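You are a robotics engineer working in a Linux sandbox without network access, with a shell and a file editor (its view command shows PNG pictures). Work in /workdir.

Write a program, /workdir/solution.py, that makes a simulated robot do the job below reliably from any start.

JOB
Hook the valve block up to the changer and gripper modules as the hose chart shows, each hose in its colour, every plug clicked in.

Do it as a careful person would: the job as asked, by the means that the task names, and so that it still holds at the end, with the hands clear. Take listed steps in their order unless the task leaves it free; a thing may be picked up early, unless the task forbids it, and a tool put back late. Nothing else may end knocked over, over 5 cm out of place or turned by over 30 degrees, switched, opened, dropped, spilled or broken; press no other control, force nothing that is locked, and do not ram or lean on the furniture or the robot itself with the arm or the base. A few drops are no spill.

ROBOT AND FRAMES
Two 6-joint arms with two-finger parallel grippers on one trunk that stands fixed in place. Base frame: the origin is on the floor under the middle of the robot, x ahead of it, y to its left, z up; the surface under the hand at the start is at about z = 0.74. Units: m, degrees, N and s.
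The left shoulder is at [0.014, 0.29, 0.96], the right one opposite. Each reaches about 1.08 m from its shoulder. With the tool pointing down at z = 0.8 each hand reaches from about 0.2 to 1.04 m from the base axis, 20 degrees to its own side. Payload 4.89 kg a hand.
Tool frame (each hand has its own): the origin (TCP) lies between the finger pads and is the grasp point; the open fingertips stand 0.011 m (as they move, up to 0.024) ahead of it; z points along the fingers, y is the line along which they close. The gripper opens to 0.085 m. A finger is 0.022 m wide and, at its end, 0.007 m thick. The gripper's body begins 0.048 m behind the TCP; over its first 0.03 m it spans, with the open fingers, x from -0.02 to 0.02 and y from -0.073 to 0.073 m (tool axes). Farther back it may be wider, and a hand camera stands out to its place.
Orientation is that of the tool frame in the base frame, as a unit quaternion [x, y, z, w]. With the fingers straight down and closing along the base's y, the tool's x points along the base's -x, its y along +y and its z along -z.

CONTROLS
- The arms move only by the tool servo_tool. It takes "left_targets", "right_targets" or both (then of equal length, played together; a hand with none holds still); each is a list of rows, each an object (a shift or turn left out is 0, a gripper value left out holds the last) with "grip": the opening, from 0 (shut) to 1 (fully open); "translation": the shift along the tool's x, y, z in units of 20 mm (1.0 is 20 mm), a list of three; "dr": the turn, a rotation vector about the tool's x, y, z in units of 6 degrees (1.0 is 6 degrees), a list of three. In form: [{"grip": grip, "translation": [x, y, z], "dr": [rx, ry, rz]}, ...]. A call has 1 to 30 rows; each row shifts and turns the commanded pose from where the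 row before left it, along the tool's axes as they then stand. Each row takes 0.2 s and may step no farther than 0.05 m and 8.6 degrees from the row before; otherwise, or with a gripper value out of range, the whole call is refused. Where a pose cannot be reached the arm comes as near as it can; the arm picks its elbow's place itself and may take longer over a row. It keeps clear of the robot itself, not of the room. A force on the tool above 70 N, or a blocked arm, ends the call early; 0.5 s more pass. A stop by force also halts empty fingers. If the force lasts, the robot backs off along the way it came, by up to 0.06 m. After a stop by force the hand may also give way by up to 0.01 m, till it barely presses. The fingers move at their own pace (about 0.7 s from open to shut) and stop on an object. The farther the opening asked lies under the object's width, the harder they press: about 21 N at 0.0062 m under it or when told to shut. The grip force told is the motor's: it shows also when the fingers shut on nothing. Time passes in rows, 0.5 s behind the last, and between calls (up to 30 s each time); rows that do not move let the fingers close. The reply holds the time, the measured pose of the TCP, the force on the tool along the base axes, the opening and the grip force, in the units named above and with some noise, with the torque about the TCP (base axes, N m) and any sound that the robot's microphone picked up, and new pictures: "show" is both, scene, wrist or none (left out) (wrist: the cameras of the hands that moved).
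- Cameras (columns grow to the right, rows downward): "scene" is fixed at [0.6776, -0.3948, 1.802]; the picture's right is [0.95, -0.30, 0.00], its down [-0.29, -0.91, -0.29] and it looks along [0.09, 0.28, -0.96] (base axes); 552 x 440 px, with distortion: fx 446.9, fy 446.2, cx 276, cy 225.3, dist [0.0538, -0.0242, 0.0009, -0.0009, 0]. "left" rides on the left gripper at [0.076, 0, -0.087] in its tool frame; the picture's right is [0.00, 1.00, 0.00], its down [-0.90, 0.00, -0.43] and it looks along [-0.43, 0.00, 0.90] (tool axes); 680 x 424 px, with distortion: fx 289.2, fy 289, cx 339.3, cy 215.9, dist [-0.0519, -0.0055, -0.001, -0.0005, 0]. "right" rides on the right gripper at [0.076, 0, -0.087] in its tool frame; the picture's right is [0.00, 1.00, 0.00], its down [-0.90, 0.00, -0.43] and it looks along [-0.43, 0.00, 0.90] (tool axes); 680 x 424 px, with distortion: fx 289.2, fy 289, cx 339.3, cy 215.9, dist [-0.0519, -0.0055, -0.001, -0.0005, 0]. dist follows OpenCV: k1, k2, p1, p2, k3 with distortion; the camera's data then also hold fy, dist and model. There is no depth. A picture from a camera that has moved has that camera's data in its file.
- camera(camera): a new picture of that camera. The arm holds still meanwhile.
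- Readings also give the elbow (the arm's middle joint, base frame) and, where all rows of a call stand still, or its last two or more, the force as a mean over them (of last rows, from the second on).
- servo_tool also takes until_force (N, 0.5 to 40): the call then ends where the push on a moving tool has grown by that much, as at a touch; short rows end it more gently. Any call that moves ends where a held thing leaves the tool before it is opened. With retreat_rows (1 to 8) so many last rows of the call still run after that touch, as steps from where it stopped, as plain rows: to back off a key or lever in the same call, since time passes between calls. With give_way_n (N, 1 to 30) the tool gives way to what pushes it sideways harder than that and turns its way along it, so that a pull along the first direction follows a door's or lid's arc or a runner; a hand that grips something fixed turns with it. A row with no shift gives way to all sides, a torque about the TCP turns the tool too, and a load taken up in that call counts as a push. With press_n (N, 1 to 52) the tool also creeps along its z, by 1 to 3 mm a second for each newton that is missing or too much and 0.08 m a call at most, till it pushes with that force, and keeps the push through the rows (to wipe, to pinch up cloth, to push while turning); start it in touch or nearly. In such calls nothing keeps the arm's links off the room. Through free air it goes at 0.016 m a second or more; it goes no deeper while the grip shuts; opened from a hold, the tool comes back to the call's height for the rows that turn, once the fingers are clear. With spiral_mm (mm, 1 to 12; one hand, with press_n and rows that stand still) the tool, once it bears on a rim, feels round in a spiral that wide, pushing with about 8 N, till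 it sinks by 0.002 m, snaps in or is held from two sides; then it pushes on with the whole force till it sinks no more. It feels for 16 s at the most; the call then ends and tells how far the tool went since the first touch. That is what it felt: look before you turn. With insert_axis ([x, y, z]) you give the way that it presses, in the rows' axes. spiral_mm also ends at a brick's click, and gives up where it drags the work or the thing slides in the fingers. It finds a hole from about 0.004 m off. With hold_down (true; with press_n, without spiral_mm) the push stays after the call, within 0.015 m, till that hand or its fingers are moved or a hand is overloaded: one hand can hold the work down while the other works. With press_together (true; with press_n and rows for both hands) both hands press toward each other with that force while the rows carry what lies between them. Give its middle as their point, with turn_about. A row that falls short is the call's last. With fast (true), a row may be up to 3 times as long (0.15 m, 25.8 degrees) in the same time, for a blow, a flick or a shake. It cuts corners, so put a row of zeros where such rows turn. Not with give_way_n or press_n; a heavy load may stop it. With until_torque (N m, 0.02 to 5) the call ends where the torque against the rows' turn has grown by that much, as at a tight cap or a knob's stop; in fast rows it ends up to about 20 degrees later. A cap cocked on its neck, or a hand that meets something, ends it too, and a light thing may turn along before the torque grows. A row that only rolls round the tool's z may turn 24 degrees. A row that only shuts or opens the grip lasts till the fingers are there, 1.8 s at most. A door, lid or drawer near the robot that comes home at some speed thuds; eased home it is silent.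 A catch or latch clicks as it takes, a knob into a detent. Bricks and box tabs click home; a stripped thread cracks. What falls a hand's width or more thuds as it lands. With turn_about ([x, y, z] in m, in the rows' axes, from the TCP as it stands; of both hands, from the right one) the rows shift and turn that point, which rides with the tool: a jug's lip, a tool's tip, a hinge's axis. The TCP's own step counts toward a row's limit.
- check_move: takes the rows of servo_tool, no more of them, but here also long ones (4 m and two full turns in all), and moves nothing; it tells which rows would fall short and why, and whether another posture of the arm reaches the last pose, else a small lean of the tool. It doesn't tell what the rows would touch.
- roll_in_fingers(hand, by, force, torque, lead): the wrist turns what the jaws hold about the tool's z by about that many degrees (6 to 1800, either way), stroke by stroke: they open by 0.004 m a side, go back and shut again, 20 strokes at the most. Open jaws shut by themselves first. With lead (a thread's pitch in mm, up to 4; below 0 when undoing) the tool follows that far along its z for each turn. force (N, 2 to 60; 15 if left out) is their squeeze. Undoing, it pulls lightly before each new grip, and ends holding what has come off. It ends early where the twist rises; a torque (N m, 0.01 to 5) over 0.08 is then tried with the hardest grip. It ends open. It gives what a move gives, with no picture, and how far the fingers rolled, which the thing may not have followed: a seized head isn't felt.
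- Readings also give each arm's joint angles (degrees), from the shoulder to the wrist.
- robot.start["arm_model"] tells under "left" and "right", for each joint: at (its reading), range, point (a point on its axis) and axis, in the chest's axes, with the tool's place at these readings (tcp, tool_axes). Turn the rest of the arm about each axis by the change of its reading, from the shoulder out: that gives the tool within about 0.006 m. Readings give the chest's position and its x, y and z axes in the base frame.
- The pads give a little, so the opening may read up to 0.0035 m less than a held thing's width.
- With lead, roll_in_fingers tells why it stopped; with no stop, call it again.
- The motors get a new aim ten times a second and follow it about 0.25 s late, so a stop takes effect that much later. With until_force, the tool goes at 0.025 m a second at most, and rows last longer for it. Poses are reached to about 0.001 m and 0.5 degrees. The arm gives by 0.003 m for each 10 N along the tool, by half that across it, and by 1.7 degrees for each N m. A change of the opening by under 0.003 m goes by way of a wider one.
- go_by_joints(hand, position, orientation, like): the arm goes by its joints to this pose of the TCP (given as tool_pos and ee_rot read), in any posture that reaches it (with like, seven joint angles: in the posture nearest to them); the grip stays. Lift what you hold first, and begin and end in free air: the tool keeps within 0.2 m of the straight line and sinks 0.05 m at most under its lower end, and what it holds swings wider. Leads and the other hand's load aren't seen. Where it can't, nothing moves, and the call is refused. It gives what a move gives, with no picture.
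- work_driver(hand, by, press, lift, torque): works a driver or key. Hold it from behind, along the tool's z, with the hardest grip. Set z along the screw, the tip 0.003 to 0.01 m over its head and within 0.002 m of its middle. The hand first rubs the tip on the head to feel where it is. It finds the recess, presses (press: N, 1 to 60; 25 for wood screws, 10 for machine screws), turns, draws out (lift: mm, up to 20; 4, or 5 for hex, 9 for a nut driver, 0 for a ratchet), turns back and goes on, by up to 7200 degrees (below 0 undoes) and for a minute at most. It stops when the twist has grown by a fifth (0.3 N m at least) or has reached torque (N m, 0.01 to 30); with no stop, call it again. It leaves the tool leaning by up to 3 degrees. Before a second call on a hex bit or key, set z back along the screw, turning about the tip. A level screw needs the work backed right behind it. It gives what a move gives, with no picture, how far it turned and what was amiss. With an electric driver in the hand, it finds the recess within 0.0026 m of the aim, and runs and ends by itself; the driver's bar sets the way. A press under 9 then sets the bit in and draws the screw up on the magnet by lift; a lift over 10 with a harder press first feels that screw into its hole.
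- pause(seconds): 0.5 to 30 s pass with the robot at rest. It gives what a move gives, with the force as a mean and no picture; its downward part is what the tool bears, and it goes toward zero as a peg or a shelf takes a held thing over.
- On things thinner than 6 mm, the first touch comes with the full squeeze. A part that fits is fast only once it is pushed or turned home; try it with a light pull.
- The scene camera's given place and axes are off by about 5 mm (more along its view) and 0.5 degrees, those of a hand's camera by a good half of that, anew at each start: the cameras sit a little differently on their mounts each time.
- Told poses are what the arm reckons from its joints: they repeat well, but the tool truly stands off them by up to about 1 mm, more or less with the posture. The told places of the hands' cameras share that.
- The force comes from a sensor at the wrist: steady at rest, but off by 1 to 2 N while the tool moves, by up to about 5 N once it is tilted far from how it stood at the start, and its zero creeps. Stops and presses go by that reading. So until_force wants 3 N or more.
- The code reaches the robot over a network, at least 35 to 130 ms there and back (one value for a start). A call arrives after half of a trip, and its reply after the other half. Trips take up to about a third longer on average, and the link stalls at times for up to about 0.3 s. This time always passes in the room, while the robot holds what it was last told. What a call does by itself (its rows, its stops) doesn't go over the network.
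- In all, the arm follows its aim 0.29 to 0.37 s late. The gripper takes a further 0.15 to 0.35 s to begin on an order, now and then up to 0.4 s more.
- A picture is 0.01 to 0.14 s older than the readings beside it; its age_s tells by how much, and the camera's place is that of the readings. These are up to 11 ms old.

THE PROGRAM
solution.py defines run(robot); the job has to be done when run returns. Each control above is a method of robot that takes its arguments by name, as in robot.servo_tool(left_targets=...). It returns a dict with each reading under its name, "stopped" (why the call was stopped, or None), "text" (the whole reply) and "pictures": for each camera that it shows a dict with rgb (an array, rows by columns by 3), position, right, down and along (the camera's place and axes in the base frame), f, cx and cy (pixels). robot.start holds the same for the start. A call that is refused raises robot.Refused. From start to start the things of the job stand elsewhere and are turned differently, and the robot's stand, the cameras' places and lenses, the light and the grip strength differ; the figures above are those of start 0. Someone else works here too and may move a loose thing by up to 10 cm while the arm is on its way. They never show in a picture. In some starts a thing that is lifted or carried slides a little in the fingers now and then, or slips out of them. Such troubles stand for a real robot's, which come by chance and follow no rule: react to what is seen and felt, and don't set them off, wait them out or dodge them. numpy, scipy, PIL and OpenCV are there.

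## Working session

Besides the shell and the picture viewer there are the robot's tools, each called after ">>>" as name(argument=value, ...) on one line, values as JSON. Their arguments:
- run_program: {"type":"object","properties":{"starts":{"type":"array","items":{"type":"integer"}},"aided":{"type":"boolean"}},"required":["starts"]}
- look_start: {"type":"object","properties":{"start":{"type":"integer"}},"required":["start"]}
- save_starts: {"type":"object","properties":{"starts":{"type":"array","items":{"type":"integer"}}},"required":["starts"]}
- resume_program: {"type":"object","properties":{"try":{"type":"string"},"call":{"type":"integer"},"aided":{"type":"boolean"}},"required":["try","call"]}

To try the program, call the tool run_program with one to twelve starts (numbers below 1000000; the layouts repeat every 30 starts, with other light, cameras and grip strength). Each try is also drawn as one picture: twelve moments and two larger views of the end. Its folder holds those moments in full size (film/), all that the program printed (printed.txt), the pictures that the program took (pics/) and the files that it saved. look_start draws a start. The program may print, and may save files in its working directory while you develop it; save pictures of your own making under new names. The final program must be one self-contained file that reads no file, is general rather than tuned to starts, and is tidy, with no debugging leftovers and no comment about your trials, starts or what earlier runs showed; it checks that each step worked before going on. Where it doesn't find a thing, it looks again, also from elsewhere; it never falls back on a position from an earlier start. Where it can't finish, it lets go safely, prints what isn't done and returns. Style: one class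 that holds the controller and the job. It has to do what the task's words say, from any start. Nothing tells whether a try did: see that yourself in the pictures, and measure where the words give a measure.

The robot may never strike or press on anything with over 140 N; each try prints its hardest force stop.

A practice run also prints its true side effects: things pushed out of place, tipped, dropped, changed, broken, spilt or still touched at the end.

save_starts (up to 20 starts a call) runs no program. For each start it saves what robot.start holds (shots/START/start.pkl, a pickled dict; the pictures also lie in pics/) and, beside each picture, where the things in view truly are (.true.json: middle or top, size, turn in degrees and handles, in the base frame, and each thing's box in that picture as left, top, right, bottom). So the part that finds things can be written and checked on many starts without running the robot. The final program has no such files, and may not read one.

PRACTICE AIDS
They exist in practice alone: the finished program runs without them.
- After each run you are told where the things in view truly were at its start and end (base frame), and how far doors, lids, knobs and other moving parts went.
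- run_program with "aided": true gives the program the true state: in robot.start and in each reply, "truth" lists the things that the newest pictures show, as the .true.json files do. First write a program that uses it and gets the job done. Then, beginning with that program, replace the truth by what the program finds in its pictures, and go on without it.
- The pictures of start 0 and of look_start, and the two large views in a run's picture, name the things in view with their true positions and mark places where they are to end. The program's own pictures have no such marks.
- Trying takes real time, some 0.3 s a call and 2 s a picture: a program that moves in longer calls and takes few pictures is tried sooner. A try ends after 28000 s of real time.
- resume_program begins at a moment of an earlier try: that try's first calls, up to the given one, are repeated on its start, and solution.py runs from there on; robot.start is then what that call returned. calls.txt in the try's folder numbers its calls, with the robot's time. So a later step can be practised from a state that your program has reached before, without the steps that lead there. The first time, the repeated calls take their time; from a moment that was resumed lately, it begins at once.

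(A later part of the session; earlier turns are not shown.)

```bash
cd /workdir; cat parts/50_plugs* parts/55_hoses*
```

```text
    # ------------------------------------------------------------------- plugs

    @staticmethod
    def plug_pattern(gap):
        """Points just in and outside a plug's outlines (mm along it, across it and toward the
        camera), with the weights that they give to the sleeve's colour and to brass."""
        rows = [(-10, 2, 6.5, 1, 0), (-2, 2, 6.5, 1, 0)]
        for sign in (1, -1):
            inward = sign * gap
            rows += [(along, 7 - inward, 0, sign, 0) for along in (-14, -9, -4, 1)]
            rows += [(-18.5, 5.4 - inward, -2.5, sign, 0), (-21 + inward, 3.4 - sign, -1.5, sign, 0)]
            for across, up in ((2, 7), (5, 5)):
                rows += [(5 + inward, across, up, 0, sign), (11 - inward, across, up, 0, sign / 2)]
        return rows

    @staticmethod
    def hose_pattern(gap):
        """The same for a short piece of hose."""
        return [(along, across, 0, weight, 0) for along in (-9, -4.5, 0, 4.5, 9)
                for across, weight in ((0.7, 1), (2.2 + gap, -0.7))]

    def agreement(self, shots, colour, pattern, parts):
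        """How well parts (rows of x, y, z, yaw, pitch) agree with the shots, 1 at best."""
        pattern = np.r_[pattern, np.multiply(pattern, [1, -1, 1, 1, 1])]
        points, weights = pattern[:, :3] / 1000, pattern[:, 3:] / np.maximum(pattern[:, 3:], 0).sum()
        axis = self.heading(parts[:, 3], parts[:, 4])
        score = 0
        for shot in shots:
            across = np.cross(axis, shot.eye - parts[:, :3])
            across /= np.linalg.norm(across, axis=1, keepdims=True)
            frames = np.stack([axis, across, np.cross(across, axis)], 1)
            pixels = self.project(shot, parts[:, None, :3] + points @ frames)
            values = self.sample(self.colour_maps(shot), pixels)
            score = score + values[..., colour] @ weights[:, 0] + values[..., BRASS] @ weights[:, 1]
        return score / len(shots)

    def fit(self, shots, colour, pattern, guesses, spread, gaps, count=500):
        """Refines guesses of a plug or a piece of hose by random steps along the rows of
        `spread`; steps and pattern narrow from round to round."""
        parts, spread = np.atleast_2d(guesses), np.array(spread, float)
        for gap in gaps:
            steps = self.random.normal(size=(count, len(spread))) @ spread
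            parts = np.r_[parts, self.random.choice(parts, count) + steps]
            scores = self.agreement(shots, colour, pattern(gap), parts)
            parts, spread = parts[np.argsort(-scores)[:12]], spread * 0.6
        return Record(colour=colour, at=parts[0, :3], yaw=self.wrap(parts[0, 3]), pitch=parts[0, 4],
                      score=scores.max(), eye=shots[0].eye, port=None)

    def find_plugs(self, view, colour, keep):
        """The plugs of one colour in the part of a view from above that `keep` marks."""
        solid = cv2.GaussianBlur(cv2.blur(self.colour_maps(view)[..., colour] * keep, (7, 7)), (0, 0), 1.3)
        spread = np.diag([0.003, 0.003, 0, 8, 0])
        plugs = []
        for point in self.locate(view, self.peaks(solid, 0.55, 7)[:30]):
            point[2] = BENCH + PLUG_RADIUS
            guesses = np.array([[*point + ahead * self.heading(yaw), yaw, 0]
                                for yaw in range(0, 360, 15) for ahead in (0, 0.005, 0.01)])
            scores = self.agreement([view], colour, self.plug_pattern(2.5), guesses)
            plugs.append(self.fit([view], colour, self.plug_pattern, guesses[np.argsort(-scores)[:8]],
                                  spread, (2.5, 2, 1.8), 150))
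        return [plug for plug in plugs if plug.score > 0.45]

    def tail(self, plug):
        return plug.at - PLUG_HALF * self.heading(plug.yaw, plug.pitch)

    def close_look(self, hand, part, yaw):
        """Pictures of a part from one side, and then along the way that the fingers will come."""
        outward = np.sign(part.at[1] - self.ports[:, 1].mean()) * np.sign(np.cos(np.radians(yaw)))
        sides = (outward,) if part.at[0] > self.ports[:, 0].min() - 0.01 else (outward, -outward)
        for turn, elevation, side in product((yaw, yaw / 2, 0), (68, 58, 48), sides):
            poses = [self.viewpoint(part.at, 0.21, turn, elevation, off) for off in (0.11 * side, 0)]
            if self.reaches(hand, np.array(poses)).all():
                return [self.look_from(hand, pose, grip=0) for pose in poses]
        raise RuntimeError("there is no way to look closely")

    def locate_part(self, shots, part, pattern):
        """Where a part that was seen from above lies in space."""
        sight = (part.eye - part.at) / (part.eye - part.at)[2]
        guesses = [[*part.at + rise * sight, part.yaw, 0] for rise in (0, 0, 0, 0.005, 0.012, 0.022, 0.035)]
        spread = np.diag([0.004, 0.004, 0.004, 9, 10])
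        if pattern == self.hose_pattern:
            spread[:2, :3] = 0.003 * self.heading(part.yaw + 90), 0.004 * sight
            spread[2] = 0
        return self.fit(shots, part.colour, pattern, guesses, spread, (3, 2.2, 1.6, 1.2, 1, 1, 1), 900)

    def cover(self, shot, plug):
        """Area in mm2 of a plug that hoses of other colours hide."""
        along, across = np.mgrid[-16:19, -5:6].reshape(2, -1)
        sleeve, tip = along < 3, (along >= 3) & (np.abs(across) < 3)
        axis = self.heading(plug.yaw, plug.pitch)
        sideways = np.cross(axis, shot.eye - plug.at)
        points = plug.at + np.c_[along, across] @ [axis, sideways / np.linalg.norm(sideways)] / 1000
        foreign = self.sample(self.colour_maps(shot), self.project(shot, points))[:, :BRASS] > 0.5
        foreign[:, plug.colour] = False
        foreign[tip, YELLOW] = False
        return int(np.sum(foreign.any(axis=1) & (sleeve | tip)))

    # ------------------------------------------------------------------- hoses

    def panorama(self, places):
        """The bench from above, as each hand's camera sees it from its place along the blocks."""
        depth = self.ports[:, 0].mean() - 0.225
        shots = [self.look({hand: [self.placed(CAMERA, [depth, y, BENCH + 0.36], 0, tilt)]
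                            for hand, y in places.items()}, grip=1) for tilt in (14, -18)]
        middle = np.r_[self.ports[:, :2].mean(axis=0) - [0.16, 0], BENCH + 0.004]
        return [self.rectify([taken[hand] for taken in shots], middle, -LEFT, -AHEAD,
                             (1.44, 0.56), 0.00125) for hand in places]

    def block_gap(self, points):
        """How far points lie outside the ground that the blocks and the chart stand on."""
        ahead = self.ports[:, 0].min() - points[..., 0]
        beside = np.maximum(points[..., 1] - self.ports[0, 1], self.ports[-1, 1] - points[..., 1]) - 0.02
        return np.hypot(np.maximum(ahead, 0), np.maximum(beside, 0))

    def seated_plug(self, port, view):
        """A plug in a port, as it shows in a view from above."""
        at = self.locate(view, self.project(view, self.ports[port] - SEATED * AHEAD))
        return Record(colour=self.seated[port], at=at, yaw=0.0, pitch=0.0, port=port, eye=view.eye)

    def overview(self, views):
        """Joins views from above; each part comes from the camera that is nearest to it."""
        rows, columns = views[0].seen.shape
        ground = self.locate(views[0], np.dstack(np.meshgrid(np.arange(columns), np.arange(rows))))
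        source = np.argmin([np.abs(ground[..., 1] - view.eye[1]) + ~view.seen for view in views], axis=0)
        plugs, maps = [], 0
        for index, view in enumerate(views):
            keep = view.seen & (self.block_gap(ground) > 0)
            maps = maps + self.colour_maps(view) * (keep & (source == index))[..., None]
            keep &= cv2.dilate(np.uint8(source == index), np.ones((1, 51))) > 0
            seated = [self.seated_plug(port, view) for port in self.seated]
            plugs += [plug for colour in range(len(COLOURS)) for plug in self.find_plugs(view, colour, keep)
                      if all(np.linalg.norm(plug.at - other.at) > 0.015
                             for other in seated if other.colour == colour)]
        seen = np.any([view.seen for view in views], axis=0)
        scene = Record(**{**vars(views[0]), "maps": maps, "seen": seen, "ground": ground, "plugs": []})
        for plug in sorted(plugs, key=lambda plug: -plug.score):
            if all(np.linalg.norm(plug.at - other.at) > 0.0115 for other in scene.plugs):
                scene.plugs.append(plug)
        return scene

    @staticmethod
    def on_map(scene, points):
        """Pixels of a view from above that lie under points."""
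        return (points - scene.origin) @ scene.axes[:2].T / scene.pitch

    def outline(self, scene, plugs, margin):
        """Mask of the plugs in a view from above."""
        mask = np.zeros(scene.seen.shape, np.uint8)
        for plug in plugs:
            ends = plug.at + np.outer([-0.015, 0.009], self.heading(plug.yaw))
            one, other = np.int32(np.round(self.on_map(scene, ends))).tolist()
            cv2.line(mask, one, other, 1, round(2 * (PLUG_RADIUS + margin) / scene.pitch))
        return mask > 0

    def hose_likeness(self, scene, colour):
        """1 along the middle of a hose of that colour, 0 on bare bench, and between where
        something else may hide it."""
        maps = cv2.GaussianBlur(scene.maps[..., :BRASS], (0, 0), 0.6)
        ridges = maps / np.maximum(cv2.dilate(maps, np.ones((5, 5))), 0.25)
        hidden = 0.55 * np.maximum(np.delete(ridges, colour, 2).max(axis=2), ~scene.seen)
        likeness = np.maximum(np.minimum(ridges[..., colour] / 0.85, 1), hidden)
        return np.float32(np.where(self.outline(scene, scene.plugs, 0.001), 0.55, likeness))

    def trace(self, scene, likeness, plug, others):
        """Follows the hose from a plug by a beam search. Gives cost and course of the best way
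        of a hose's length to each of the other plugs, and under None as far as it shows."""
        turns = np.radians([0, -4, 4, -10, 10, -19, 19, -32, 32])

        def outlet(end):
            tail, middle = self.on_map(scene, np.array([self.tail(end), end.at])) @ [1, 1j]
            return tail, np.angle(tail - middle)

        start, angle = outlet(plug)
        sideways = np.linspace(-2, 2, 3)[:, None] * 1j * np.exp(1j * angle)
        places, angles = (part.ravel() for part in np.broadcast_arrays(start + sideways, angle + turns))
        costs = np.zeros(len(places))
        history, best = [], {None: (np.inf,)}
        outlets = [outlet(other) for other in others]
        raised = [0 if plug.port is None and other.port is None else 0.015 for other in others]
        for count in range(1, int(1.2 * HOSE_LENGTH / HOSE_STEP)):
            length = count * HOSE_STEP
            angles = (angles[:, None] + turns).ravel()
            move = HOSE_STEP / scene.pitch * np.exp(1j * angles)
            places = np.repeat(places, len(turns)) + move
            gain = sum(self.sample(likeness, np.c_[at.real, at.imag]) for at in (places, places - move / 2))
            costs = (costs[:, None] + 2 * turns ** 2).ravel() + 1 - gain / 2
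            order = np.argsort(costs)
            cells = (places.real // 2.5 * 1000 + places.imag // 2.5) * 100 + angles % (2 * np.pi) // 0.2
            kept = order[np.sort(np.unique(cells[order], return_index=True)[1])[:700]]
            places, angles, costs = places[kept], angles[kept], costs[kept]
            history.append((places, kept // len(turns)))
            if length < HOSE_LENGTH:
                best[None] = min(best[None], (costs[0] - 0.35 * count, count, 0))
            for index, (end, outward) in enumerate(outlets if length > 0.7 * HOSE_LENGTH else ()):
                miss = np.abs(places - end) * scene.pitch
                excess = length + miss - HOSE_LENGTH - raised[index]
                total = (costs + (miss / 0.005) ** 2 + 2 * (1 + np.cos(angles - outward))
                         + np.hypot(1, excess / 0.01) - 1)
                state = np.argmin(total)
                if miss[state] < 0.012 and total[state] < best.get(index, (np.inf,))[0]:
                    best[index] = (total[state], count, state)
        ways = {}
        for index, (cost, count, state) in best.items():
            course = []
            for places, parents in history[count - 1::-1]:
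                course.append(places[state])
                state = parents[state]
            course = np.array([start] + course[::-1])
            ways[index] = cost, self.locate(scene, np.c_[course.real, course.imag])
        return ways

    def pairings(self, ends, ways):
        """Every way to pair ends off, with its cost; an end may stay single."""
        if not ends:
            return [(0.0, [])]
        first, options = ends[0], []
        for cost, pairs in self.pairings(ends[1:], ways):
            options.append((cost + 14, pairs + [(first,)]))
        for other in ends[1:]:
            if (first, other) in ways:
                options += [(cost + ways[first, other][0], pairs + [(first, other)])
                            for cost, pairs in self.pairings([end for end in ends[1:] if end != other], ways)]
        return options

    def find_hoses(self, scene, colour, anchors):
        """Pairs the loose plugs of a colour, and the seated ones whose hose is still loose."""
        count = 2 * sum(row[2] == colour for row in self.chart) - list(self.seated.values()).count(colour)
        ends = [plug for plug in anchors if plug.colour == colour]
        ends += [plug for plug in scene.plugs if plug.colour == colour][:count + 1]
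        likeness = self.hose_likeness(scene, colour)
        ways = {}
        for one, plug in enumerate(ends):
            traced = self.trace(scene, likeness, plug, ends)
            ways[one,] = traced.pop(None)
            for other, (cost, course) in traced.items():
                pair = min(one, other), max(one, other)
                cost += self.unlikelihood(ends[pair[0]], ends[pair[1]])
                if one != other and ends[pair[1]].port is None and cost < ways.get(pair, (np.inf,))[0]:
                    ways[pair] = cost, course if one < other else course[::-1]
        options = sorted(self.pairings(list(range(len(ends))), ways))
        hoses = []
        for pair in options[0][1]:
            rival = min((cost for cost, pairs in options if pair not in pairs), default=np.inf)
            hoses.append(Record(colour=colour, ends=[ends[index] for index in pair], course=ways[pair][1],
                                certainty=rival - options[0][0]))
        return hoses

    def unlikelihood(self, one, other):
        """Cost of pairing a seated plug with one that lies where another hose's plug lay before."""
        unmoved = any(plug.colour == other.colour and np.linalg.norm(plug.at - other.at) < 0.012
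                      and abs(self.wrap(plug.yaw - other.yaw)) < 20 for plug in self.strangers)
        return 10.0 if one.port is not None and unmoved else 0.0

    def survey(self, places, colours):
        """Looks at the bench from above and makes out the loose hoses of these colours."""
        views = self.panorama(places)
        scene = self.overview(views)
        anchors = [self.seated_plug(port, min(views, key=lambda view: abs(view.eye[1] - self.ports[port, 1])))
                   for row in self.open_rows() for port in row[:2] if port in self.seated]
        scene.hoses = [hose for colour in colours for hose in self.find_hoses(scene, colour, anchors)]
        return scene

    def clutter(self, scene, hoses):
        """Places where a hose or plug shows that is not one of these hoses."""
        coloured = scene.maps[..., :BRASS] > 0.25
        for hose in hoses:
            plugs = self.outline(scene, hose.ends, 0.004)
            course = np.int32(np.round(self.on_map(scene, hose.course)))
            coloured[cv2.polylines(np.uint8(plugs), [course], False, 1, 7) > 0, hose.colour] = False
            coloured[plugs & (hose.colour != YELLOW), YELLOW] = False
        return scene.ground[cv2.morphologyEx(np.uint8(coloured.any(axis=2)), cv2.MORPH_OPEN, np.ones((2, 2))) > 0]

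    def level_axes(self, yaw):
        return self.heading(np.array([yaw, yaw + 90]))

    def body(self, course, plugs):
        """Points along a hose's course and round plugs."""
        rim = np.array(list(product((-0.015, -0.005, 0.005, 0.018), (-0.005, 0.005))))
        return np.vstack([course] + [plug.at + rim @ self.level_axes(plug.yaw) for plug in plugs])

    def hemming(self, part, points, reach=0.014):
        """How far points intrude where the fingers take a part: 1 on it, 0 from `reach` away."""
        offsets = np.abs((points - part.at) @ self.level_axes(part.yaw).T + [0.002, 0])
        gap = np.linalg.norm(np.maximum(offsets - [0.016, PLUG_RADIUS], 0), axis=1).min(initial=1)
        return max(1 - gap / reach, 0) ** 1.5
```

```bash
cd /workdir; cat parts/60_handle*
```

```text
    # ---------------------------------------------------------------- handling

    @staticmethod
    def grip_point(tilt):
        """Middle of a held plug in the tool frame, the fingers tilted that much against it."""
        cos, sin = np.cos(np.radians(tilt)), np.sin(np.radians(tilt))
        return HEEL + 0.015 * np.array([-cos, 0, sin]) + 0.0058 * np.array([-sin, 0, -cos])

    def clears_blocks(self, pose):
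        """Whether fingers, knuckles and camera keep off the blocks in a pose."""
        corners = np.array([(-0.011, 0.02, 0.02), (0.011, 0.02, 0.02), (-0.02, 0.056, -0.05),
                            (0.02, 0.056, -0.05), (0.1, 0.046, -0.08)])
        corners = pose[:3] + self.attitude(pose).apply(np.r_[corners, corners * [1, -1, 1]])
        return np.all((self.block_gap(corners) > 0.002) | (corners[:, 2] > BLOCK_TOP))

    def plug_grasp(self, hand, plug, port):
        """Pose in which a hand can take a plug so as to put it into a port, or None. Where the
        wrist can't turn far enough, the fingers stand a little askew and turn the plug."""
        yaws = np.array([plug.yaw, plug.yaw - np.copysign(360, plug.yaw)])
        yaws = np.ravel(yaws - np.sign(yaws) * (np.abs(yaws) > 120) * [[0], [7], [14]])
        for tilt in (20, 28):
            held = self.grip_point(tilt)
            poses = np.vstack([self.placed(held, plug.at, yaws, np.clip(tilt + plug.pitch, -10, 38)),
                               self.placed(held, self.ports[port] - 0.006 * AHEAD, 0, tilt)])
            usable = self.reaches(hand, poses) & self.reaches(hand, self.backed(poses, 0.09))
            for pose in filter(self.clears_blocks, poses[:-1][usable[:-1] & usable[-1]]):
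                return pose
        return None

    def setbacks_at(self, at):
        """How often something went wrong at about this place."""
        return sum(np.linalg.norm((at - place)[:2]) < 0.025 for place in self.setbacks)

    def take(self, hand, pose, width):
        """Grips something of that width. The fingers come down shut and open just above it, to
        part the hoses that hang near by."""
        self.go(hand, self.backed(pose, 0.09), self.backed(pose, width + 0.02), grip=0)
        self.feel(hand, self.backed(pose, width + 0.0035), 6)
        self.set_grip(hand, width + 0.009)
        self.feel(hand, pose, 12, step=0.003)
        if np.linalg.norm(self.pose(hand)[:3] - pose[:3]) > 0.0045:
            raise RuntimeError("something is in the fingers' way")
        self.set_grip(hand, 0)
        if not max(width - 0.0035, 0.0015) < self.opening(hand) < width + 0.0025:
            raise RuntimeError("the fingers missed it")
        self.holder = hand

    def let_go(self, hand):
        self.holder = None
        self.set_grip(hand, 2 * PLUG_RADIUS + 0.009)
        self.go(hand, self.backed(self.aim[hand], 0.025), self.backed(self.aim[hand], 0.09))

    def carry(self, hand, *path, **options):
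        """Moves with something in the fingers, and checks that it is still there."""
        before = self.opening(hand)
        self.go(hand, *path, **options)
        if self.opening(hand) < 0.5 * before:
            raise RuntimeError("it slipped out of the fingers")

    def tow(self, hand, *path):
        """Carries slowly, and stops before a hose that is caught can pull a plug out."""
        self.carry(hand, *path, until_force=5 + max(self.fruitless - 4, 0))

    def flight(self, start, drop, landing, end):
        """Poses that lift a hose until a length `drop` of it hangs free, carry it over to where
        its lower plug is to land, and pay it out along the bench's front on the way to `end`."""
        face = self.ports[:, 0].mean()
        front = face - APRON + 0.115
        places = [(np.clip(start[0], front, face - 0.07), start[1], CARRY),
                  (np.clip(start[0], front, face - 0.13), start[1], BENCH + drop + 0.06),
                  (front, landing, BENCH + drop + 0.06)]
        places += [(front, landing + way * (end[1] - landing), BENCH + rise * drop)
                   for way, rise in ((0, 0.97), (0.4, 0.92), (0.75, 0.75), (1, 0.45))]
        return np.vstack([self.backed(start, 0.03), self.placed(np.zeros(3), places, 0, 55 * drop / HANG), end])

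    def fly(self, hand, path):
        """Follows a flight; it eases in and out of the traverse, so that the hose doesn't swing."""
        self.carry(hand, *path[:2], step=0.025)
        self.tow(hand, path[2])
        share = np.linspace(0, 1, 28)[1:, None]
        share -= np.sin(2 * np.pi * share) / (2 * np.pi)
        self.carry(hand, *path[2] + share * (path[3] - path[2]), rest=3)
        self.carry(hand, *path[4:], step=0.02)

    def recover(self):
        """Puts down what a hand still holds, and lifts both hands clear."""
        hand, self.holder = self.holder, None
        if hand and self.opening(hand) > 0.0015:
            (x, y, z, yaw, _, _), face = self.aim[hand], self.ports[:, 0].mean()
            x = np.clip(x, face - APRON + 0.1, face - 0.15)
            y += 0.4 * max(z - CARRY, 0) * np.sign(0.2 * SIDE[hand] - y)
            for goal in (self.shifted(self.aim[hand], max(CARRY - z, 0) * UP), np.r_[x, y, CARRY, yaw, 20, 0]):
                self.feel(hand, goal, 6, step=0.025)
            self.feel(hand, np.r_[self.aim[hand][:2], BENCH + 0.032, yaw, 20, 0], 6, step=0.01)
            self.let_go(hand)
        for hand in SIDE:
            if self.aim[hand][2] < CARRY - 0.015:
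                self.let_go(hand)

    # -------------------------------------------------------------- connecting

    def pick_plug(self, hand, rough, port):
        """Looks closely at a plug and takes it; gives its place in the tool frame and the tilt
        of the fingers against it."""
        wary = self.setbacks_at(rough.at) < 3
        self.setbacks.append(rough.at)
        self.make_room(hand)
        shots = self.close_look(hand, rough, self.plug_grasp(hand, rough, port)[3])
        plug = self.locate_part(shots, rough, self.plug_pattern)
        if plug.at[2] < BENCH + PLUG_RADIUS + 0.0012 and abs(plug.pitch) < 8:
            plug.at[2], plug.pitch = (plug.at[2] + BENCH + PLUG_RADIUS) / 2, 0.0
        if plug.score < 0.4:
            raise RuntimeError("the plug is not where it was seen")
        pose = self.plug_grasp(hand, plug, port)
        if pose is None or (wary and self.cover(shots[-1], plug) > 15):
            self.setbacks.append(rough.at)
            raise RuntimeError("the plug can't be got at")
        self.take(hand, pose, 2 * PLUG_RADIUS)
        return self.attitude(pose).inv().apply(plug.at - self.aim[hand][:3]), pose[4] - plug.pitch

    def facing(self, hand, port, held, tilt, gap, shift=(0, 0, 0)):
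        """Pose that holds the plug in line with a port, its tip `gap` short of the face."""
        socket = self.sockets[hand][port]
        return self.placed(held, socket[:3] + shift - (PLUG_HALF + gap) * self.heading(socket[3]),
                           socket[3], tilt)

    def over_port(self, hand, port, held, tilt, rise=0.028):
        return self.facing(hand, port, held, tilt, 0.011, rise * UP - 0.3 * (rise - 0.028) * AHEAD)

    def hoisting(self, hand, start, port, side, tilt):
        """The flight of a hose to a port, its other plug landing on that side of it."""
        end = self.over_port(hand, port, self.grip_point(tilt), tilt, 0.065)
        return self.flight(start, HANG, self.ports[port, 1] + 0.28 * side, end)

    def connect_first(self, hand, plug, port, side):
        """Hoists a loose hose by a plug, and clicks that into a port."""
        held, tilt = self.pick_plug(hand, plug, port)
        self.trailing = self.ports[port, 1] + 0.24 * side
        self.fly(hand, self.hoisting(hand, self.aim[hand], port, side, tilt))
        self.setbacks.pop()
        self.insert(hand, port, held, tilt)

    def connect_second(self, hand, plug, port, anchor):
        """Carries a begun hose's loose plug to its port, the hose kept slack, and clicks it in."""
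        held, tilt = self.pick_plug(hand, plug, port)
        start = self.aim[hand]
        lifted = self.backed(start, CARRY - start[2])
        lifted[0] = min(lifted[0], self.ports[port, 0] - 0.05)
        toward = (self.ports[anchor] - lifted[:3]) * [1, 1, 0]
        slack = toward * max(1 - 0.33 / np.linalg.norm(toward), 0)
        self.tow(hand, self.shifted(self.backed(start, 0.02), 0.1 * slack), self.shifted(lifted, 0.6 * slack),
                 self.over_port(hand, port, held, tilt, 0.065))
        self.setbacks.pop()
        self.trailing = self.ports[port, 1]
        self.insert(hand, port, held, tilt)

    def held_plug(self, hand, port, held, tilt, swing):
        """Place in the tool frame and tilt of the plug as a picture shows it, and the line of
        sight, along which its place stays uncertain; None if it doesn't show there."""
        self.carry(hand, self.over_port(hand, port, held, tilt), step=0.025, rest=1, show="wrist")
        shot, pose = self.shot(hand, self.state["pictures"][hand]), self.pose(hand)
        back = self.attitude(pose).inv()
        at = pose[:3] + back.inv().apply(held)
        sight = (at - shot.eye) / np.linalg.norm(at - shot.eye)
        spread = [[*0.003 * np.cross(sight, LEFT), 0, 0], [*0.001 * LEFT, 0, 0], [0, 0, 0, 0, swing]]
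        plug = self.fit([shot], self.wanted_colour(port), self.plug_pattern, [*at, pose[3], pose[4] - tilt],
                        spread, (2.5, 1.8, 1.2, 0.9, 0.7, 0.7))
        if plug.score < 0.35 or abs(plug.pitch) > 20:
            return None
        return back.apply(plug.at - pose[:3]) * [1, 0, 1], pose[4] - plug.pitch, back.apply(sight)

    def push(self, hand, port, held, tilt, shift, force):
        """Pushes the plug toward its seat until it resists; gives how far its tip is in."""
        self.feel(hand, self.facing(hand, port, held, tilt, SEATED - PLUG_HALF - 0.012, shift), force, step=0.0016)
        pose, socket = self.pose(hand), self.sockets[hand][port]
        middle = pose[:3] + self.attitude(pose).apply(held)
        return (middle - socket[:3]) @ self.heading(socket[3]) + PLUG_HALF

    def insert(self, hand, port, held, tilt):
        """Clicks the held plug into the port. After a miss it feels about for the hole, and then
        allows for the plug's having turned in the fingers."""
        for swing in (0, 7):
            seen = self.held_plug(hand, port, held, tilt, swing)
            if seen is None:
                continue
            held, tilt, sight = seen
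            for attempt, up in enumerate((0, 0.003, -0.003, 0)):
                self.carry(hand, self.facing(hand, port, held, tilt, 0.007, up * UP), step=0.012)
                depth = self.push(hand, port, held, tilt, up * UP, 12)
                if "snap" not in self.heard and depth > 0.003:
                    depth = self.push(hand, port, held, tilt, up * UP, 18)
                if "snap" in self.heard:
                    self.seated[port] = self.wanted_colour(port)
                    self.let_go(hand)
                    return
                if attempt == 0 and 0.002 < abs(depth) < 0.006:
                    held = held - sight * depth / self.attitude(self.aim[hand]).apply(sight)[0]
            self.carry(hand, self.facing(hand, port, held, tilt, 0.011), step=0.012)
        raise RuntimeError("the plug would not click in")

    def seat_scores(self, shot, hand, port, outs):
        """How well a shot shows a port's plug standing out of its seat by these distances."""
        socket = self.sockets[hand][port]
        parts = np.c_[socket[:3] - np.outer(SEATED + outs, self.heading(socket[3])),
                      np.tile([socket[3], 0], (len(outs), 1))]
        return self.agreement([shot], self.wanted_colour(port), self.plug_pattern(1.2), parts)

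    def check_seats(self):
        """Looks which plugs are seated, and clicks in anew one that stands out of its port."""
        outs = np.arange(-0.002, 0.011, 0.0005)
        for ports in np.array_split(np.arange(len(self.ports)), 4):
            middle = self.ports[ports].mean(axis=0) - 0.015 * AHEAD
            hand = "left" if middle[1] > 0 else "right"
            self.make_room(hand)
            scores = np.zeros((len(ports), len(outs)))
            for side in (0, 0.06, -0.06):
                shot = self.look_from(hand, self.viewpoint(middle, 0.22, 0, 60, side), grip=1)
                scores = np.maximum(scores, [self.seat_scores(shot, hand, port, outs) for port in ports])
                home = (scores.max(axis=1) > 0.35) & (outs[scores.argmax(axis=1)] < 0.004)
                if all(home == np.isin(ports, list(self.seated))):
                    break
            for port, seated, score in zip(ports.tolist(), home, scores):
                if seated:
                    self.seated[port] = self.wanted_colour(port)
                elif self.seated.pop(port, None) is not None:
                    self.trailing = self.ports[port, 1]
                    if score.max() > 0.35:
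                        self.reseat(hand, port, outs[score.argmax()])
        self.seats_in_doubt = False

    def reseat(self, hand, port, out):
        held = self.grip_point(20)
        self.take(hand, self.facing(hand, port, held, 20, out + SEATED - PLUG_HALF), 2 * PLUG_RADIUS)
        self.carry(hand, self.facing(hand, port, held, 20, 0.011), step=0.005)
        self.insert(hand, port, held, 20)
```

```bash
cd /workdir; cat parts/65_aside* parts/70_job*; cat dbg_base.py dbg_run.py; cat ed.py mk.py
```

```text
    # ------------------------------------------------------------- drawing out

    def hose_holds(self, scene, hose):
        """Places to take a hose by, the best first: in the open, and near a loose plug."""
        clutter, tethered = self.clutter(scene, [hose]), hose.ends[0].port is not None
        holds = []
        for index in range(8, len(hose.course) - 6, 2):
            at, run = hose.course[index], hose.course[index + 2] - hose.course[index - 2]
            behind, ahead = index * HOSE_STEP, max(HOSE_LENGTH - index * HOSE_STEP, 0.03)
            hold = Record(colour=hose.colour, at=at, yaw=np.degrees(np.arctan2(run[1], run[0])), eye=scene.eye,
                          behind=behind, drop=(ahead if tethered else max(ahead, behind)) + 2 * PLUG_HALF)
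            rest = self.body(np.delete(hose.course, np.s_[index - 6:index + 7], axis=0), hose.ends)
            hold.cost = (3 * self.hemming(hold, np.r_[clutter, rest]) + self.setbacks_at(at)
                         + 6 * (ahead if tethered else min(ahead, behind)))
            if at[0] > self.ports[:, 0].mean() - APRON + 0.008 and (behind > 0.18 or not tethered):
                holds.append(hold)
        return sorted(holds, key=lambda hold: hold.cost)

    def drawing(self, pose, hold, anchor):
        """The flight that lays a plug of a hose in the open, in reach of the hand that needs it."""
        face = self.ports[:, 0].mean()
        if anchor is None:
            side = np.sign(pose[1] + 1e-6)
            landing, end = -0.05 * side, [face - APRON + 0.15, 0.22 * side]
        else:
            port = next(sum(row[:2]) - anchor for row in self.chart if anchor in row[:2])
            side = np.sign(anchor - port)
            landing = self.ports[anchor, 1] + 0.16 * side
            end = [face - APRON + 0.115 + 0.2 * hold.drop, landing - 0.6 * hold.drop * side]
        path = self.flight(pose, hold.drop, landing, np.r_[end, BENCH + 0.045, 0, 0, 0])
        if anchor is not None:
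            tail = self.ports[anchor] - (SEATED + PLUG_HALF) * AHEAD
            spans = path[1:, :3] - tail
            path[1:, :3] = tail + spans * np.minimum(0.95 * hold.behind / np.linalg.norm(spans, axis=1), 1)[:, None]
        return path

    def draw_out(self, scene, hose):
        """Takes a hose whose plugs can't be got at by the hose itself, and lays it on top."""
        anchor = hose.ends[0].port
        for hold, hand, turn in product(self.hose_holds(scene, hose), SIDE, (0, 180)):
            pose = self.placed(HEEL * UP, hold.at, self.wrap((hold.yaw + 90) % 180 - 90 + turn), 0)
            path = np.vstack([pose, self.drawing(pose, hold, anchor)])
            if SIDE[hand] * hold.at[1] > -0.1 and self.clears_blocks(pose) and self.reaches(hand, path).all():
                break
        else:
            self.setbacks.append(hose.course[len(hose.course) // 2])
            raise RuntimeError("there is no place to take the hose by")
        self.setbacks.append(hold.at)
        self.make_room(hand)
        piece = self.locate_part(self.close_look(hand, hold, pose[3]), hold, self.hose_pattern)
        tip = np.r_[piece.at[:2], BENCH if piece.at[2] < BENCH + 0.005 else piece.at[2] - 0.0035]
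        pose = self.placed(HEEL * UP, tip, pose[3] + self.wrap(piece.yaw - hold.yaw), 0)
        if piece.score < 0.4 or not self.clears_blocks(pose):
            raise RuntimeError("the hose is not where it was seen")
        self.take(hand, pose, 2 * HOSE_RADIUS)
        path = self.drawing(pose, hold, anchor)
        for stop in (path[0], path[:2].mean(axis=0), *path[1:]):
            self.tow(hand, stop)
        self.setbacks.pop()
        self.let_go(hand)

    def drawing_cost(self, hose):
        """Cost of drawing a hose out; it grows with each setback along the hose."""
        places = np.reshape(self.setbacks, (-1, 3))[:, :2]
        along = cKDTree(hose.course[:, :2]).query(places)[0] < 0.012
        return 2.4 + 0.8 * np.sum(along) + 3 * (len(hose.course) < 30)

    # --------------------------------------------------------------------- job

    def wanted_colour(self, port):
        return next(row[2] for row in self.chart if port in row[:2])

    def open_rows(self):
        return [row for row in self.chart if not all(port in self.seated for port in row[:2])]

    def arch(self, row):
        """The course that a row's hose is likely to take once it is connected."""
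        one, other = self.ports[list(row[:2])] - (SEATED + PLUG_HALF) * AHEAD
        depth = np.sqrt(max((HOSE_LENGTH / 2 - 0.02) ** 2 - ((one - other)[1] / 2) ** 2, 0))
        share = np.linspace(-1, 1, 80)[:, None]
        return (one + other) / 2 + share * (one - other) / 2 - depth * (1 - np.abs(share) ** 1.6) * AHEAD

    def landings(self, row):
        """Each port to begin a row with and side for the other plug to land on, with its cost."""
        landings = []
        for (port, second), side in product(permutations(row[:2]), (1, -1)):
            at = self.ports[port] + [-0.18, 0.24 * side, BENCH + PLUG_RADIUS - self.ports[port, 2]]
            if self.ports[-1, 1] - WING + 0.2 < at[1] < self.ports[0, 1] + WING - 0.2:
                trailing = Record(at=at, yaw=90 * side, pitch=0)
                stranded = all(self.plug_grasp(hand, trailing, second) is None for hand in SIDE)
                landings.append((port, side, stranded + 0.3 * (side != np.sign(port - second))))
        return landings

    def first_moves(self, hose, landings):
        """For each plug of a hose that can be hoisted, the best way to do so. The other plug had
        best land on the side toward which the hose is bent."""
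        runs = np.diff(hose.course, axis=0)
        bend = np.sign(np.cross(runs[:-1], runs[1:])[:, 2].sum())
        moves = []
        for plug, natural in zip(hose.ends, (-bend, bend)):
            options = []
            for (port, side, cost), hand in product(landings, SIDE):
                pose = self.plug_grasp(hand, plug, port)
                if pose is not None and self.reaches(hand, self.hoisting(hand, pose, port, side, pose[4])).all():
                    across = max(-SIDE[hand] * self.ports[port, 1], 0) + max(-SIDE[hand] * plug.at[1], 0) / 3
                    options.append(Record(cost=cost + 0.25 * (side != natural) + 2 * across,
                                          plug=plug, hand=hand, port=port, side=side))
            moves += sorted(options, key=lambda move: move.cost)[:1]
        return moves

    def clashes(self, scene, hose, plug, rows):
        """What it costs to hoist a hose by a plug while each of the other hoses, by its index, still
        lies loose, and once each of the rows is connected."""
        near = cKDTree(hose.course[:, :2])
        colours = self.sample(scene.maps, self.on_map(scene, hose.course))[:, :BRASS]
        costs = {row: self.hemming(plug, self.arch(row), 0.025)
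                 + 0.15 * (near.query(self.arch(row)[:, :2])[0].min() < 0.01) for row in rows}
        for index, other in enumerate(scene.hoses):
            gaps, places = near.query(other.course[:, :2])
            crossings = colours[places[gaps < 0.004]]
            on_top = np.any(crossings[:, other.colour] > np.maximum(crossings[:, hose.colour], 0.3))
            costs[index] = 1.5 * self.hemming(plug, self.body(other.course, other.ends)) + 0.4 * on_top
        return costs

    def possible_moves(self, scene, rows):
        """The ways to begin each row with each hose of its colour; one is to draw it out first."""
        clutter = self.clutter(scene, scene.hoses)
        landings = {row: self.landings(row) for row in rows}
        moves = {}
        for index, hose in enumerate(scene.hoses):
            doubt = 1.5 * (len(hose.ends) == 1)
            for row in (row for row in rows if row[2] == hose.colour):
                moves[row, index] = self.first_moves(hose, landings[row])
                for move in moves[row, index]:
                    far = hose.course[np.linalg.norm(hose.course - self.tail(move.plug), axis=1) > 0.015]
                    own = self.body(far, [end for end in hose.ends if end is not move.plug])
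                    move.cost += (1.5 * self.hemming(move.plug, np.r_[clutter, own]) + doubt
                                  + self.setbacks_at(move.plug.at))
                    move.clashes = self.clashes(scene, hose, move.plug, rows)
                moves[row, index].append(Record(cost=self.drawing_cost(hose) + doubt, plug=None, clashes={}))
        return moves

    def plan(self, scene, rows):
        """Hose and move to go on with, so that all rows cost the least in the end."""
        moves = self.possible_moves(scene, rows)

        @lru_cache(maxsize=None)
        def best(left, unused):
            plans = [(12.0 * len(left), None, None)]
            for row, index in product(left, unused):
                if (row, index) in moves:
                    around = [done for done in rows if done not in left] + list(unused - {index})
                    later = 0.97 * best(left - {row}, unused - {index})[0]
                    plans += [(later + move.cost + sum(move.clashes.get(thing, 0) for thing in around),
                               scene.hoses[index], move) for move in moves[row, index]]
            return min(plans, key=lambda plan: plan[0])

        return best(frozenset(rows), frozenset(range(len(scene.hoses))))[1:]

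    def begin_row(self, rows):
        """Chooses a row and a hose for it, and plugs in its first end."""
        middle = (self.ports[0, 1] + self.ports[-1, 1]) / 2 + 0.04 * np.sin(2 * self.fruitless)
        scene = self.survey({hand: middle + 0.25 * side for hand, side in SIDE.items()}, {row[2] for row in rows})
        hose, move = self.plan(scene, rows)
        if hose is None:
            raise RuntimeError("no hose of a wanted colour is in sight")
        if move.plug is None:
            self.draw_out(scene, hose)
        else:
            self.strangers = [end for other in scene.hoses if other is not hose for end in other.ends]
            self.connect_first(move.hand, move.plug, move.port, move.side)

    def follow_hose(self, anchor):
        """The view from above and the hose of a seated plug; it looks anew while in doubt."""
        between = self.ports[anchor, 1] + np.clip((self.trailing - self.ports[anchor, 1]) / 2, -0.15, 0.15)
        sightings = []
        for offset in (0, 0.1, -0.1):
            place = between + offset + 0.04 * np.sin(2 * self.fruitless)
            hand = "left" if place > 0 else "right"
            self.make_room(hand)
            scene = self.survey({hand: place}, [self.seated[anchor]])
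            hose = next(hose for hose in scene.hoses if hose.ends[0].port == anchor)
            sightings.append((scene, hose))
            if len(hose.ends) == 2 and hose.certainty > 3:
                break
        return max(sightings, key=lambda seen: (len(seen[1].ends), seen[1].certainty))

    def finish_row(self, row):
        """Follows the hose from the row's seated plug, and plugs in its other end."""
        anchor, port = row[:2] if row[0] in self.seated else row[1::-1]
        scene, hose = self.follow_hose(anchor)
        plug = hose.ends[-1]
        if plug.port is None:
            self.trailing = plug.at[1]
            hands = sorted(SIDE, key=lambda hand: -SIDE[hand] * (2 * self.ports[port, 1] + plug.at[1]))
            hands = [hand for hand in hands if self.plug_grasp(hand, plug, port) is not None]
            if hands and self.setbacks_at(plug.at) + 0.5 < self.drawing_cost(hose):
                self.connect_second(hands[0], plug, port, anchor)
                return
        elif self.fruitless % 2 == 0:
            self.seats_in_doubt = True
            raise RuntimeError("the hose's other end is not in sight")
        self.draw_out(scene, hose)

    def step(self):
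        """Does the next thing that is needed; tells whether all is done and checked."""
        self.recover()
        if not self.chart:
            self.find_ports()
            self.chart = self.read_chart(self.calibrate("left") + self.calibrate("right"))
        if self.seats_in_doubt or not self.open_rows():
            self.check_seats()
        rows = self.open_rows()
        begun = [row for row in rows if row[0] in self.seated or row[1] in self.seated]
        if begun:
            self.finish_row(begun[0])
        elif rows:
            self.begin_row(rows)
        return not rows

    def withdraw(self):
        self.recover()
        self.move({hand: [self.rest_pose(hand)] for hand in SIDE}, grip=1)

    def attempt(self, action):
        """Gives what an action gives, or None if it met with trouble."""
        try:
            return action()
        except (RuntimeError, self.robot.Refused) as trouble:
            print(f"Trouble: {trouble}.")
            return None

    def run(self):
        most = 0
        while self.fruitless < 16 and not self.attempt(self.step):
            self.fruitless = 0 if len(self.seated) > most else self.fruitless + 1
            most = max(most, len(self.seated))
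        self.attempt(self.withdraw)
        if not self.chart:
            print("Not done: no hose is connected.")
        elif self.open_rows():
            print("Not done: the hoses of valves", *(self.chart.index(row) + 1 for row in self.open_rows()))


def run(robot):
    HoseJob(robot).run()


import pickle as _pk, time as _time
class _Rec:
    def __init__(s, r):
        s._r = r; s.start = r.start; s.Refused = r.Refused; s.log = [('start', {}, s._strip(r.start))]
    def _strip(s, d):
        d = dict(d)
        if d.get('pictures'): d['pictures'] = {k: {a: b for a, b in v.items() if a != 'rgb'} for k, v in d['pictures'].items()}
        return d
    def __getattr__(s, name):
        f = getattr(s._r, name)
        def call(**kw):
            out = f(**kw); s.log.append((name, kw, s._strip(out)))
            if len(s.log) % 20 == 0: s.save()
            return out
        return call
    def save(s): _pk.dump(s.log, open('log.pkl', 'wb'))
import builtins as _b, traceback as _tb, os as _os
_LOG=[]; _DIR=['.']
def print(*a):
    s=' '.join(str(x) for x in a); _LOG.append(s)
    if _J and not _J[0].replay: open('log.txt','a').write(s+'\n')
    elif _DIR[0]=='.': _b.print(s)
_J=[]
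def _f(x):
    if isinstance(x,Record):
        if hasattr(x,'ends'): return 'H['+','.join(_f(e) for e in x.ends)+f' c{x.certainty:.0f}]'
        if hasattr(x,'at'): return f"{'RYB'[x.colour]}({x.at[0]:.3f},{x.at[1]:.3f}"+(f",{x.at[2]:.4f}" if abs(x.at[2]-0.747)>1e-6 else '')+f" y{x.yaw:.0f}"+(f" p{x.pitch:.0f}" if getattr(x,'pitch',0) else '')+f" s{getattr(x,'score',0):.2f})"
        if hasattr(x,'hoses'): return f'scene({len(x.plugs)},{"".join(str(len(h.ends)) for h in x.hoses)},c{min([h.certainty for h in x.hoses],default=0):.1f})'
        return '#'
    if isinstance(x,np.ndarray): return str(np.round(x,4).tolist()).replace(' ','') if x.size<8 else '#'
    if isinstance(x,(float,np.floating)): return f'{x:.4f}'
    if isinstance(x,(list,tuple)): return '('+','.join(_f(e) for e in x)+')' if len(x)<10 else '#'
    if isinstance(x,dict): return '{'+','.join(f'{k}:{_f(v)}' for k,v in x.items())+'}' if len(x)<4 else '#'
    return '#' if callable(x) else str(x)
def _n(s): return len(s.robot.log)-1 if not s.replay else s.robot.i
def _wrap(name,pre,post):
    if not hasattr(HoseJob,name): return
    f=getattr(HoseJob,name)
    def g(s,*a,**k):
        if pre: print(f'[{_n(s)}]',name,*(pre(s,a) if callable(pre) else [_f(x) for x in a]))
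        out=f(s,*a,**k)
        if post: print(f'  [{_n(s)}]',name,post(s,a,out) if callable(post) else _f(out))
        return out
    setattr(HoseJob,name,g)
_pan=HoseJob.panorama
def _p(s,*a,**k): s._views=_pan(s,*a,**k); return s._views
HoseJob.panorama=_p
def _sv(s,a,sc):
    V=s._views; src=np.argmin([np.abs(sc.ground[...,1]-v.eye[1])+~v.seen for v in V],axis=0)
    im=sum(v.rgb*(src==k)[...,None] for k,v in enumerate(V)); im=np.uint8(np.clip(im*150/np.median(im[sc.seen]),0,255))[:,:,::-1].copy()
    cv2.imwrite(f'{_DIR[0]}/sv_{_n(s):03d}.jpg',im)
    _pk.dump([(h.colour,s.on_map(sc,h.course),[s.on_map(sc,e.at) for e in h.ends]) for h in sc.hoses],open(f'{_DIR[0]}/sv_{_n(s):03d}.pkl','wb'))
    return _f(sc)
_N='ABCD123456789EFGHJ'
_wrap('connect_first',lambda s,a:[a[0],_f(a[1]),_N[a[2]],a[3]],0); _wrap('connect_second',lambda s,a:[a[0],_f(a[1]),_N[a[2]],'from',_N[a[3]]],0)
_wrap('draw_out',lambda s,a:[_f(a[1])],0); _wrap('survey',0,_sv); _wrap('locate_part',0,1); _wrap('cover',0,lambda s,a,o:o or None)
_wrap('read_chart',0,lambda s,a,o:''.join(_N[r[1]]+'ryb'[r[2]] for r in o))
_wrap('held_plug',0,lambda s,a,o:f'{_f(o[0]-a[2])} tilt {o[1]:.0f} was {a[3]:.0f}' if o else 'unseen')
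_wrap('take',0,lambda s,a,o:f"short {np.linalg.norm(s.pose(a[0])[:3]-a[1][:3]):.4f} op {s.opening(a[0])} F {s.force(a[0])}")
_wrap('push',0,lambda s,a,o:f"{o:.4f} {s.heard}")
_wrap('check_seats',0,lambda s,a,o:'missing '+''.join(c for i,c in enumerate(_N) if i not in s.seated)); _wrap('reseat',1,0)
_wrap('servo',0,lambda s,a,o:f"heard {s.heard} {s.state['stopped']}" if s.heard.replace('snap','') else None)
_pr=print
def print(*a):
    if a[-1] is not None: _pr(*a)
    if sum(l.startswith('Trouble') for l in _LOG)>11: raise KeyboardInterrupt
def run(robot,replay=False):
    r=robot if replay else _Rec(robot); j=HoseJob(r); j.replay=replay; _J[:]=[j]
    try: j.run()
    except KeyboardInterrupt: pass
    except Exception: _pr(_tb.format_exc()); _b.print(_tb.format_exc()[-600:])
    finally:
        if not replay: r.save(); _b.print(len(j.seated),'seated; draws',sum('draw_out' in l for l in _LOG),'|',' '.join(l[9:50] for l in _LOG if l.startswith('Trouble'))[:400])
def sub(f,a,b):
    f='/workdir/parts/'+[x for x in __import__('os').listdir('/workdir/parts') if x.startswith(f)][0] if f[0].isdigit() else f
    s=open(f).read(); assert s.count(a)==1,(f,a,s.count(a)); open(f,'w').write(s.replace(a,b))
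def method(f,name,text):
    import re
    f='/workdir/parts/'+[x for x in __import__('os').listdir('/workdir/parts') if x.startswith(f)][0]
    s=open(f).read()
    m=re.search(r'(    @staticmethod\n)?    def '+name+r'\(.*?(?=\n    @staticmethod|\n    def |\n    # ---|\n\ndef |\Z)',s,re.S)
    assert m,name
    open(f,'w').write(s[:m.start()]+text.lstrip('\n')+s[m.end():] if text.strip() else s[:m.start()]+s[m.end()+1:])
import sys,glob
src=''.join(open(f).read() for f in sorted(glob.glob('/workdir/parts/*.py')))
open('/workdir/job.py','w').write(src)
for f in sys.argv[1:]: src+=open(f).read()
if len(sys.argv)>1 and sys.argv[1]=='/dev/null' or len(sys.argv)>1: open('/workdir/solution.py','w').write(src)
compile(src,'x','exec')
```

```bash
cd /workdir; cp job.py tmp/job_v1.py; cat t_plan.py; cat lg.sh tr.sh; cat ends.py; ls runs; ls shots | tr '\n' ' '
```

```text
from dev import *
S=pickle.load(open('tmp/views.pkl','rb'))
class R: start=pickle.load(open('shots/0/start.pkl','rb'))
for s,(V,*rest) in S.items():
    j=HoseJob(R); j.ports,j.block,j.sockets,j.mount=rest; j.make_room=lambda h:None
    j.chart=[(4+i,m,c) for i,(m,c) in enumerate(zip((1,0,3,2,14,13,17,15,16),(2,0,1,2,0,1,2,0,1)))]
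    j.panorama=lambda p:V
    t=time.time(); sc=j.survey({},range(3)); rows=list(j.chart); print(s,'mid',j.ports[8,1].round(2),'survey',round(time.time()-t,1))
    N='ABCD123456789EFGHJ'
    while rows:
        t=time.time(); hose,m=j.plan(sc,rows); t=time.time()-t
        if m.plug is None: print('  draw',hose.ends[0].at); break
        row=next(r for r in rows if m.port in r[:2]); 
        print('  ',N[m.port]+N[sum(row[:2])-m.port],'RYB'[hose.colour],m.hand[0],m.side,m.plug.at[:2].round(2),round(m.cost,2),'%.1fs'%t,end=';' if len(rows)%3!=1 else '\n')
        # fake: remove hose, paint arch
        mask=cv2.polylines(np.uint8(j.outline(sc,hose.ends,0.005)),[np.int32(j.on_map(sc,hose.course))],False,1,8)>0
        sc.maps[mask,hose.colour]=0; sc.maps[j.outline(sc,hose.ends,0.005),1]=0
        a=cv2.polylines(np.zeros(mask.shape,np.uint8),[np.int32(j.on_map(sc,j.arch(row)))],False,1,3)>0; sc.maps[a]=0; sc.maps[a,hose.colour]=1
        sc.hoses=[h for h in sc.hoses if h is not hose]; rows.remove(row)
#!/bin/bash
# compact log: lg.sh run [grep pattern]
sed -E 's/ stopped in row [0-9]+ \([a-z ]+\)://; s/; the commanded.*//; s/,0\.7470//g; s/([0-9]\.[0-9]{3})[0-9]/\1/g; s/np.float64//g; s/locate_part/loc/; s/connect_//; s/held_plug/held/' runs/$1/log.txt | grep -E "${2:-.}" | awk '/^  /{sub(/^  \[[0-9]+\] /,""); printf " | %s",$0; next}{printf "\n%s",$0}END{print ""}'
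#!/bin/bash
# troubles with context
for r in "$@"; do echo "== $r"; bash lg.sh $r | sed -E 's/ \| held \[[^]]*\] tilt 20 was 20//; s/ F \[[^]]*\]//; s/push //g; s/survey scene//g; s/take short 0.00[0-9] op/op/' | grep -E -B1 -A1 "Trouble|draw_out|heard|reseat|unseen" | cut -c1-330; echo "misses: $(grep -cE 'push -?0.00[012]' runs/$r/log.txt)"; done
# python ends.py run... : last seat-check pictures
import sys,glob,os,cv2,numpy as np
rows=[]
for r in sys.argv[1:]:
    fs=sorted(glob.glob(f'runs/{r}/pics/*.png'),key=lambda f:int(os.path.basename(f).split('_')[0]))[-4:]
    ims=[cv2.imread(f)[60:260,170:510] for f in fs]
    im=np.hstack(ims); cv2.putText(im,r,(5,190),0,0.5,(0,255,0),1); rows.append(im)
cv2.imwrite('tmp/b.png',np.vstack(rows))
003_start0
004_start0
005_start0
006_start0
007_start1
007_start19
007_start21
007_start4
008_start0
008_start11
008_start14
008_start2
008_start5
008_start8
009_start0
009_start5
010_start0
010_start5
011_start0
011_start14
012_start31
012_start32
012_start33
012_start34
0 1 10 11 12 13 14 15 16 17 18 19 2 20 21 22 23 24 25 26 27 28 29 3 4 5 6 7 8 9 
```

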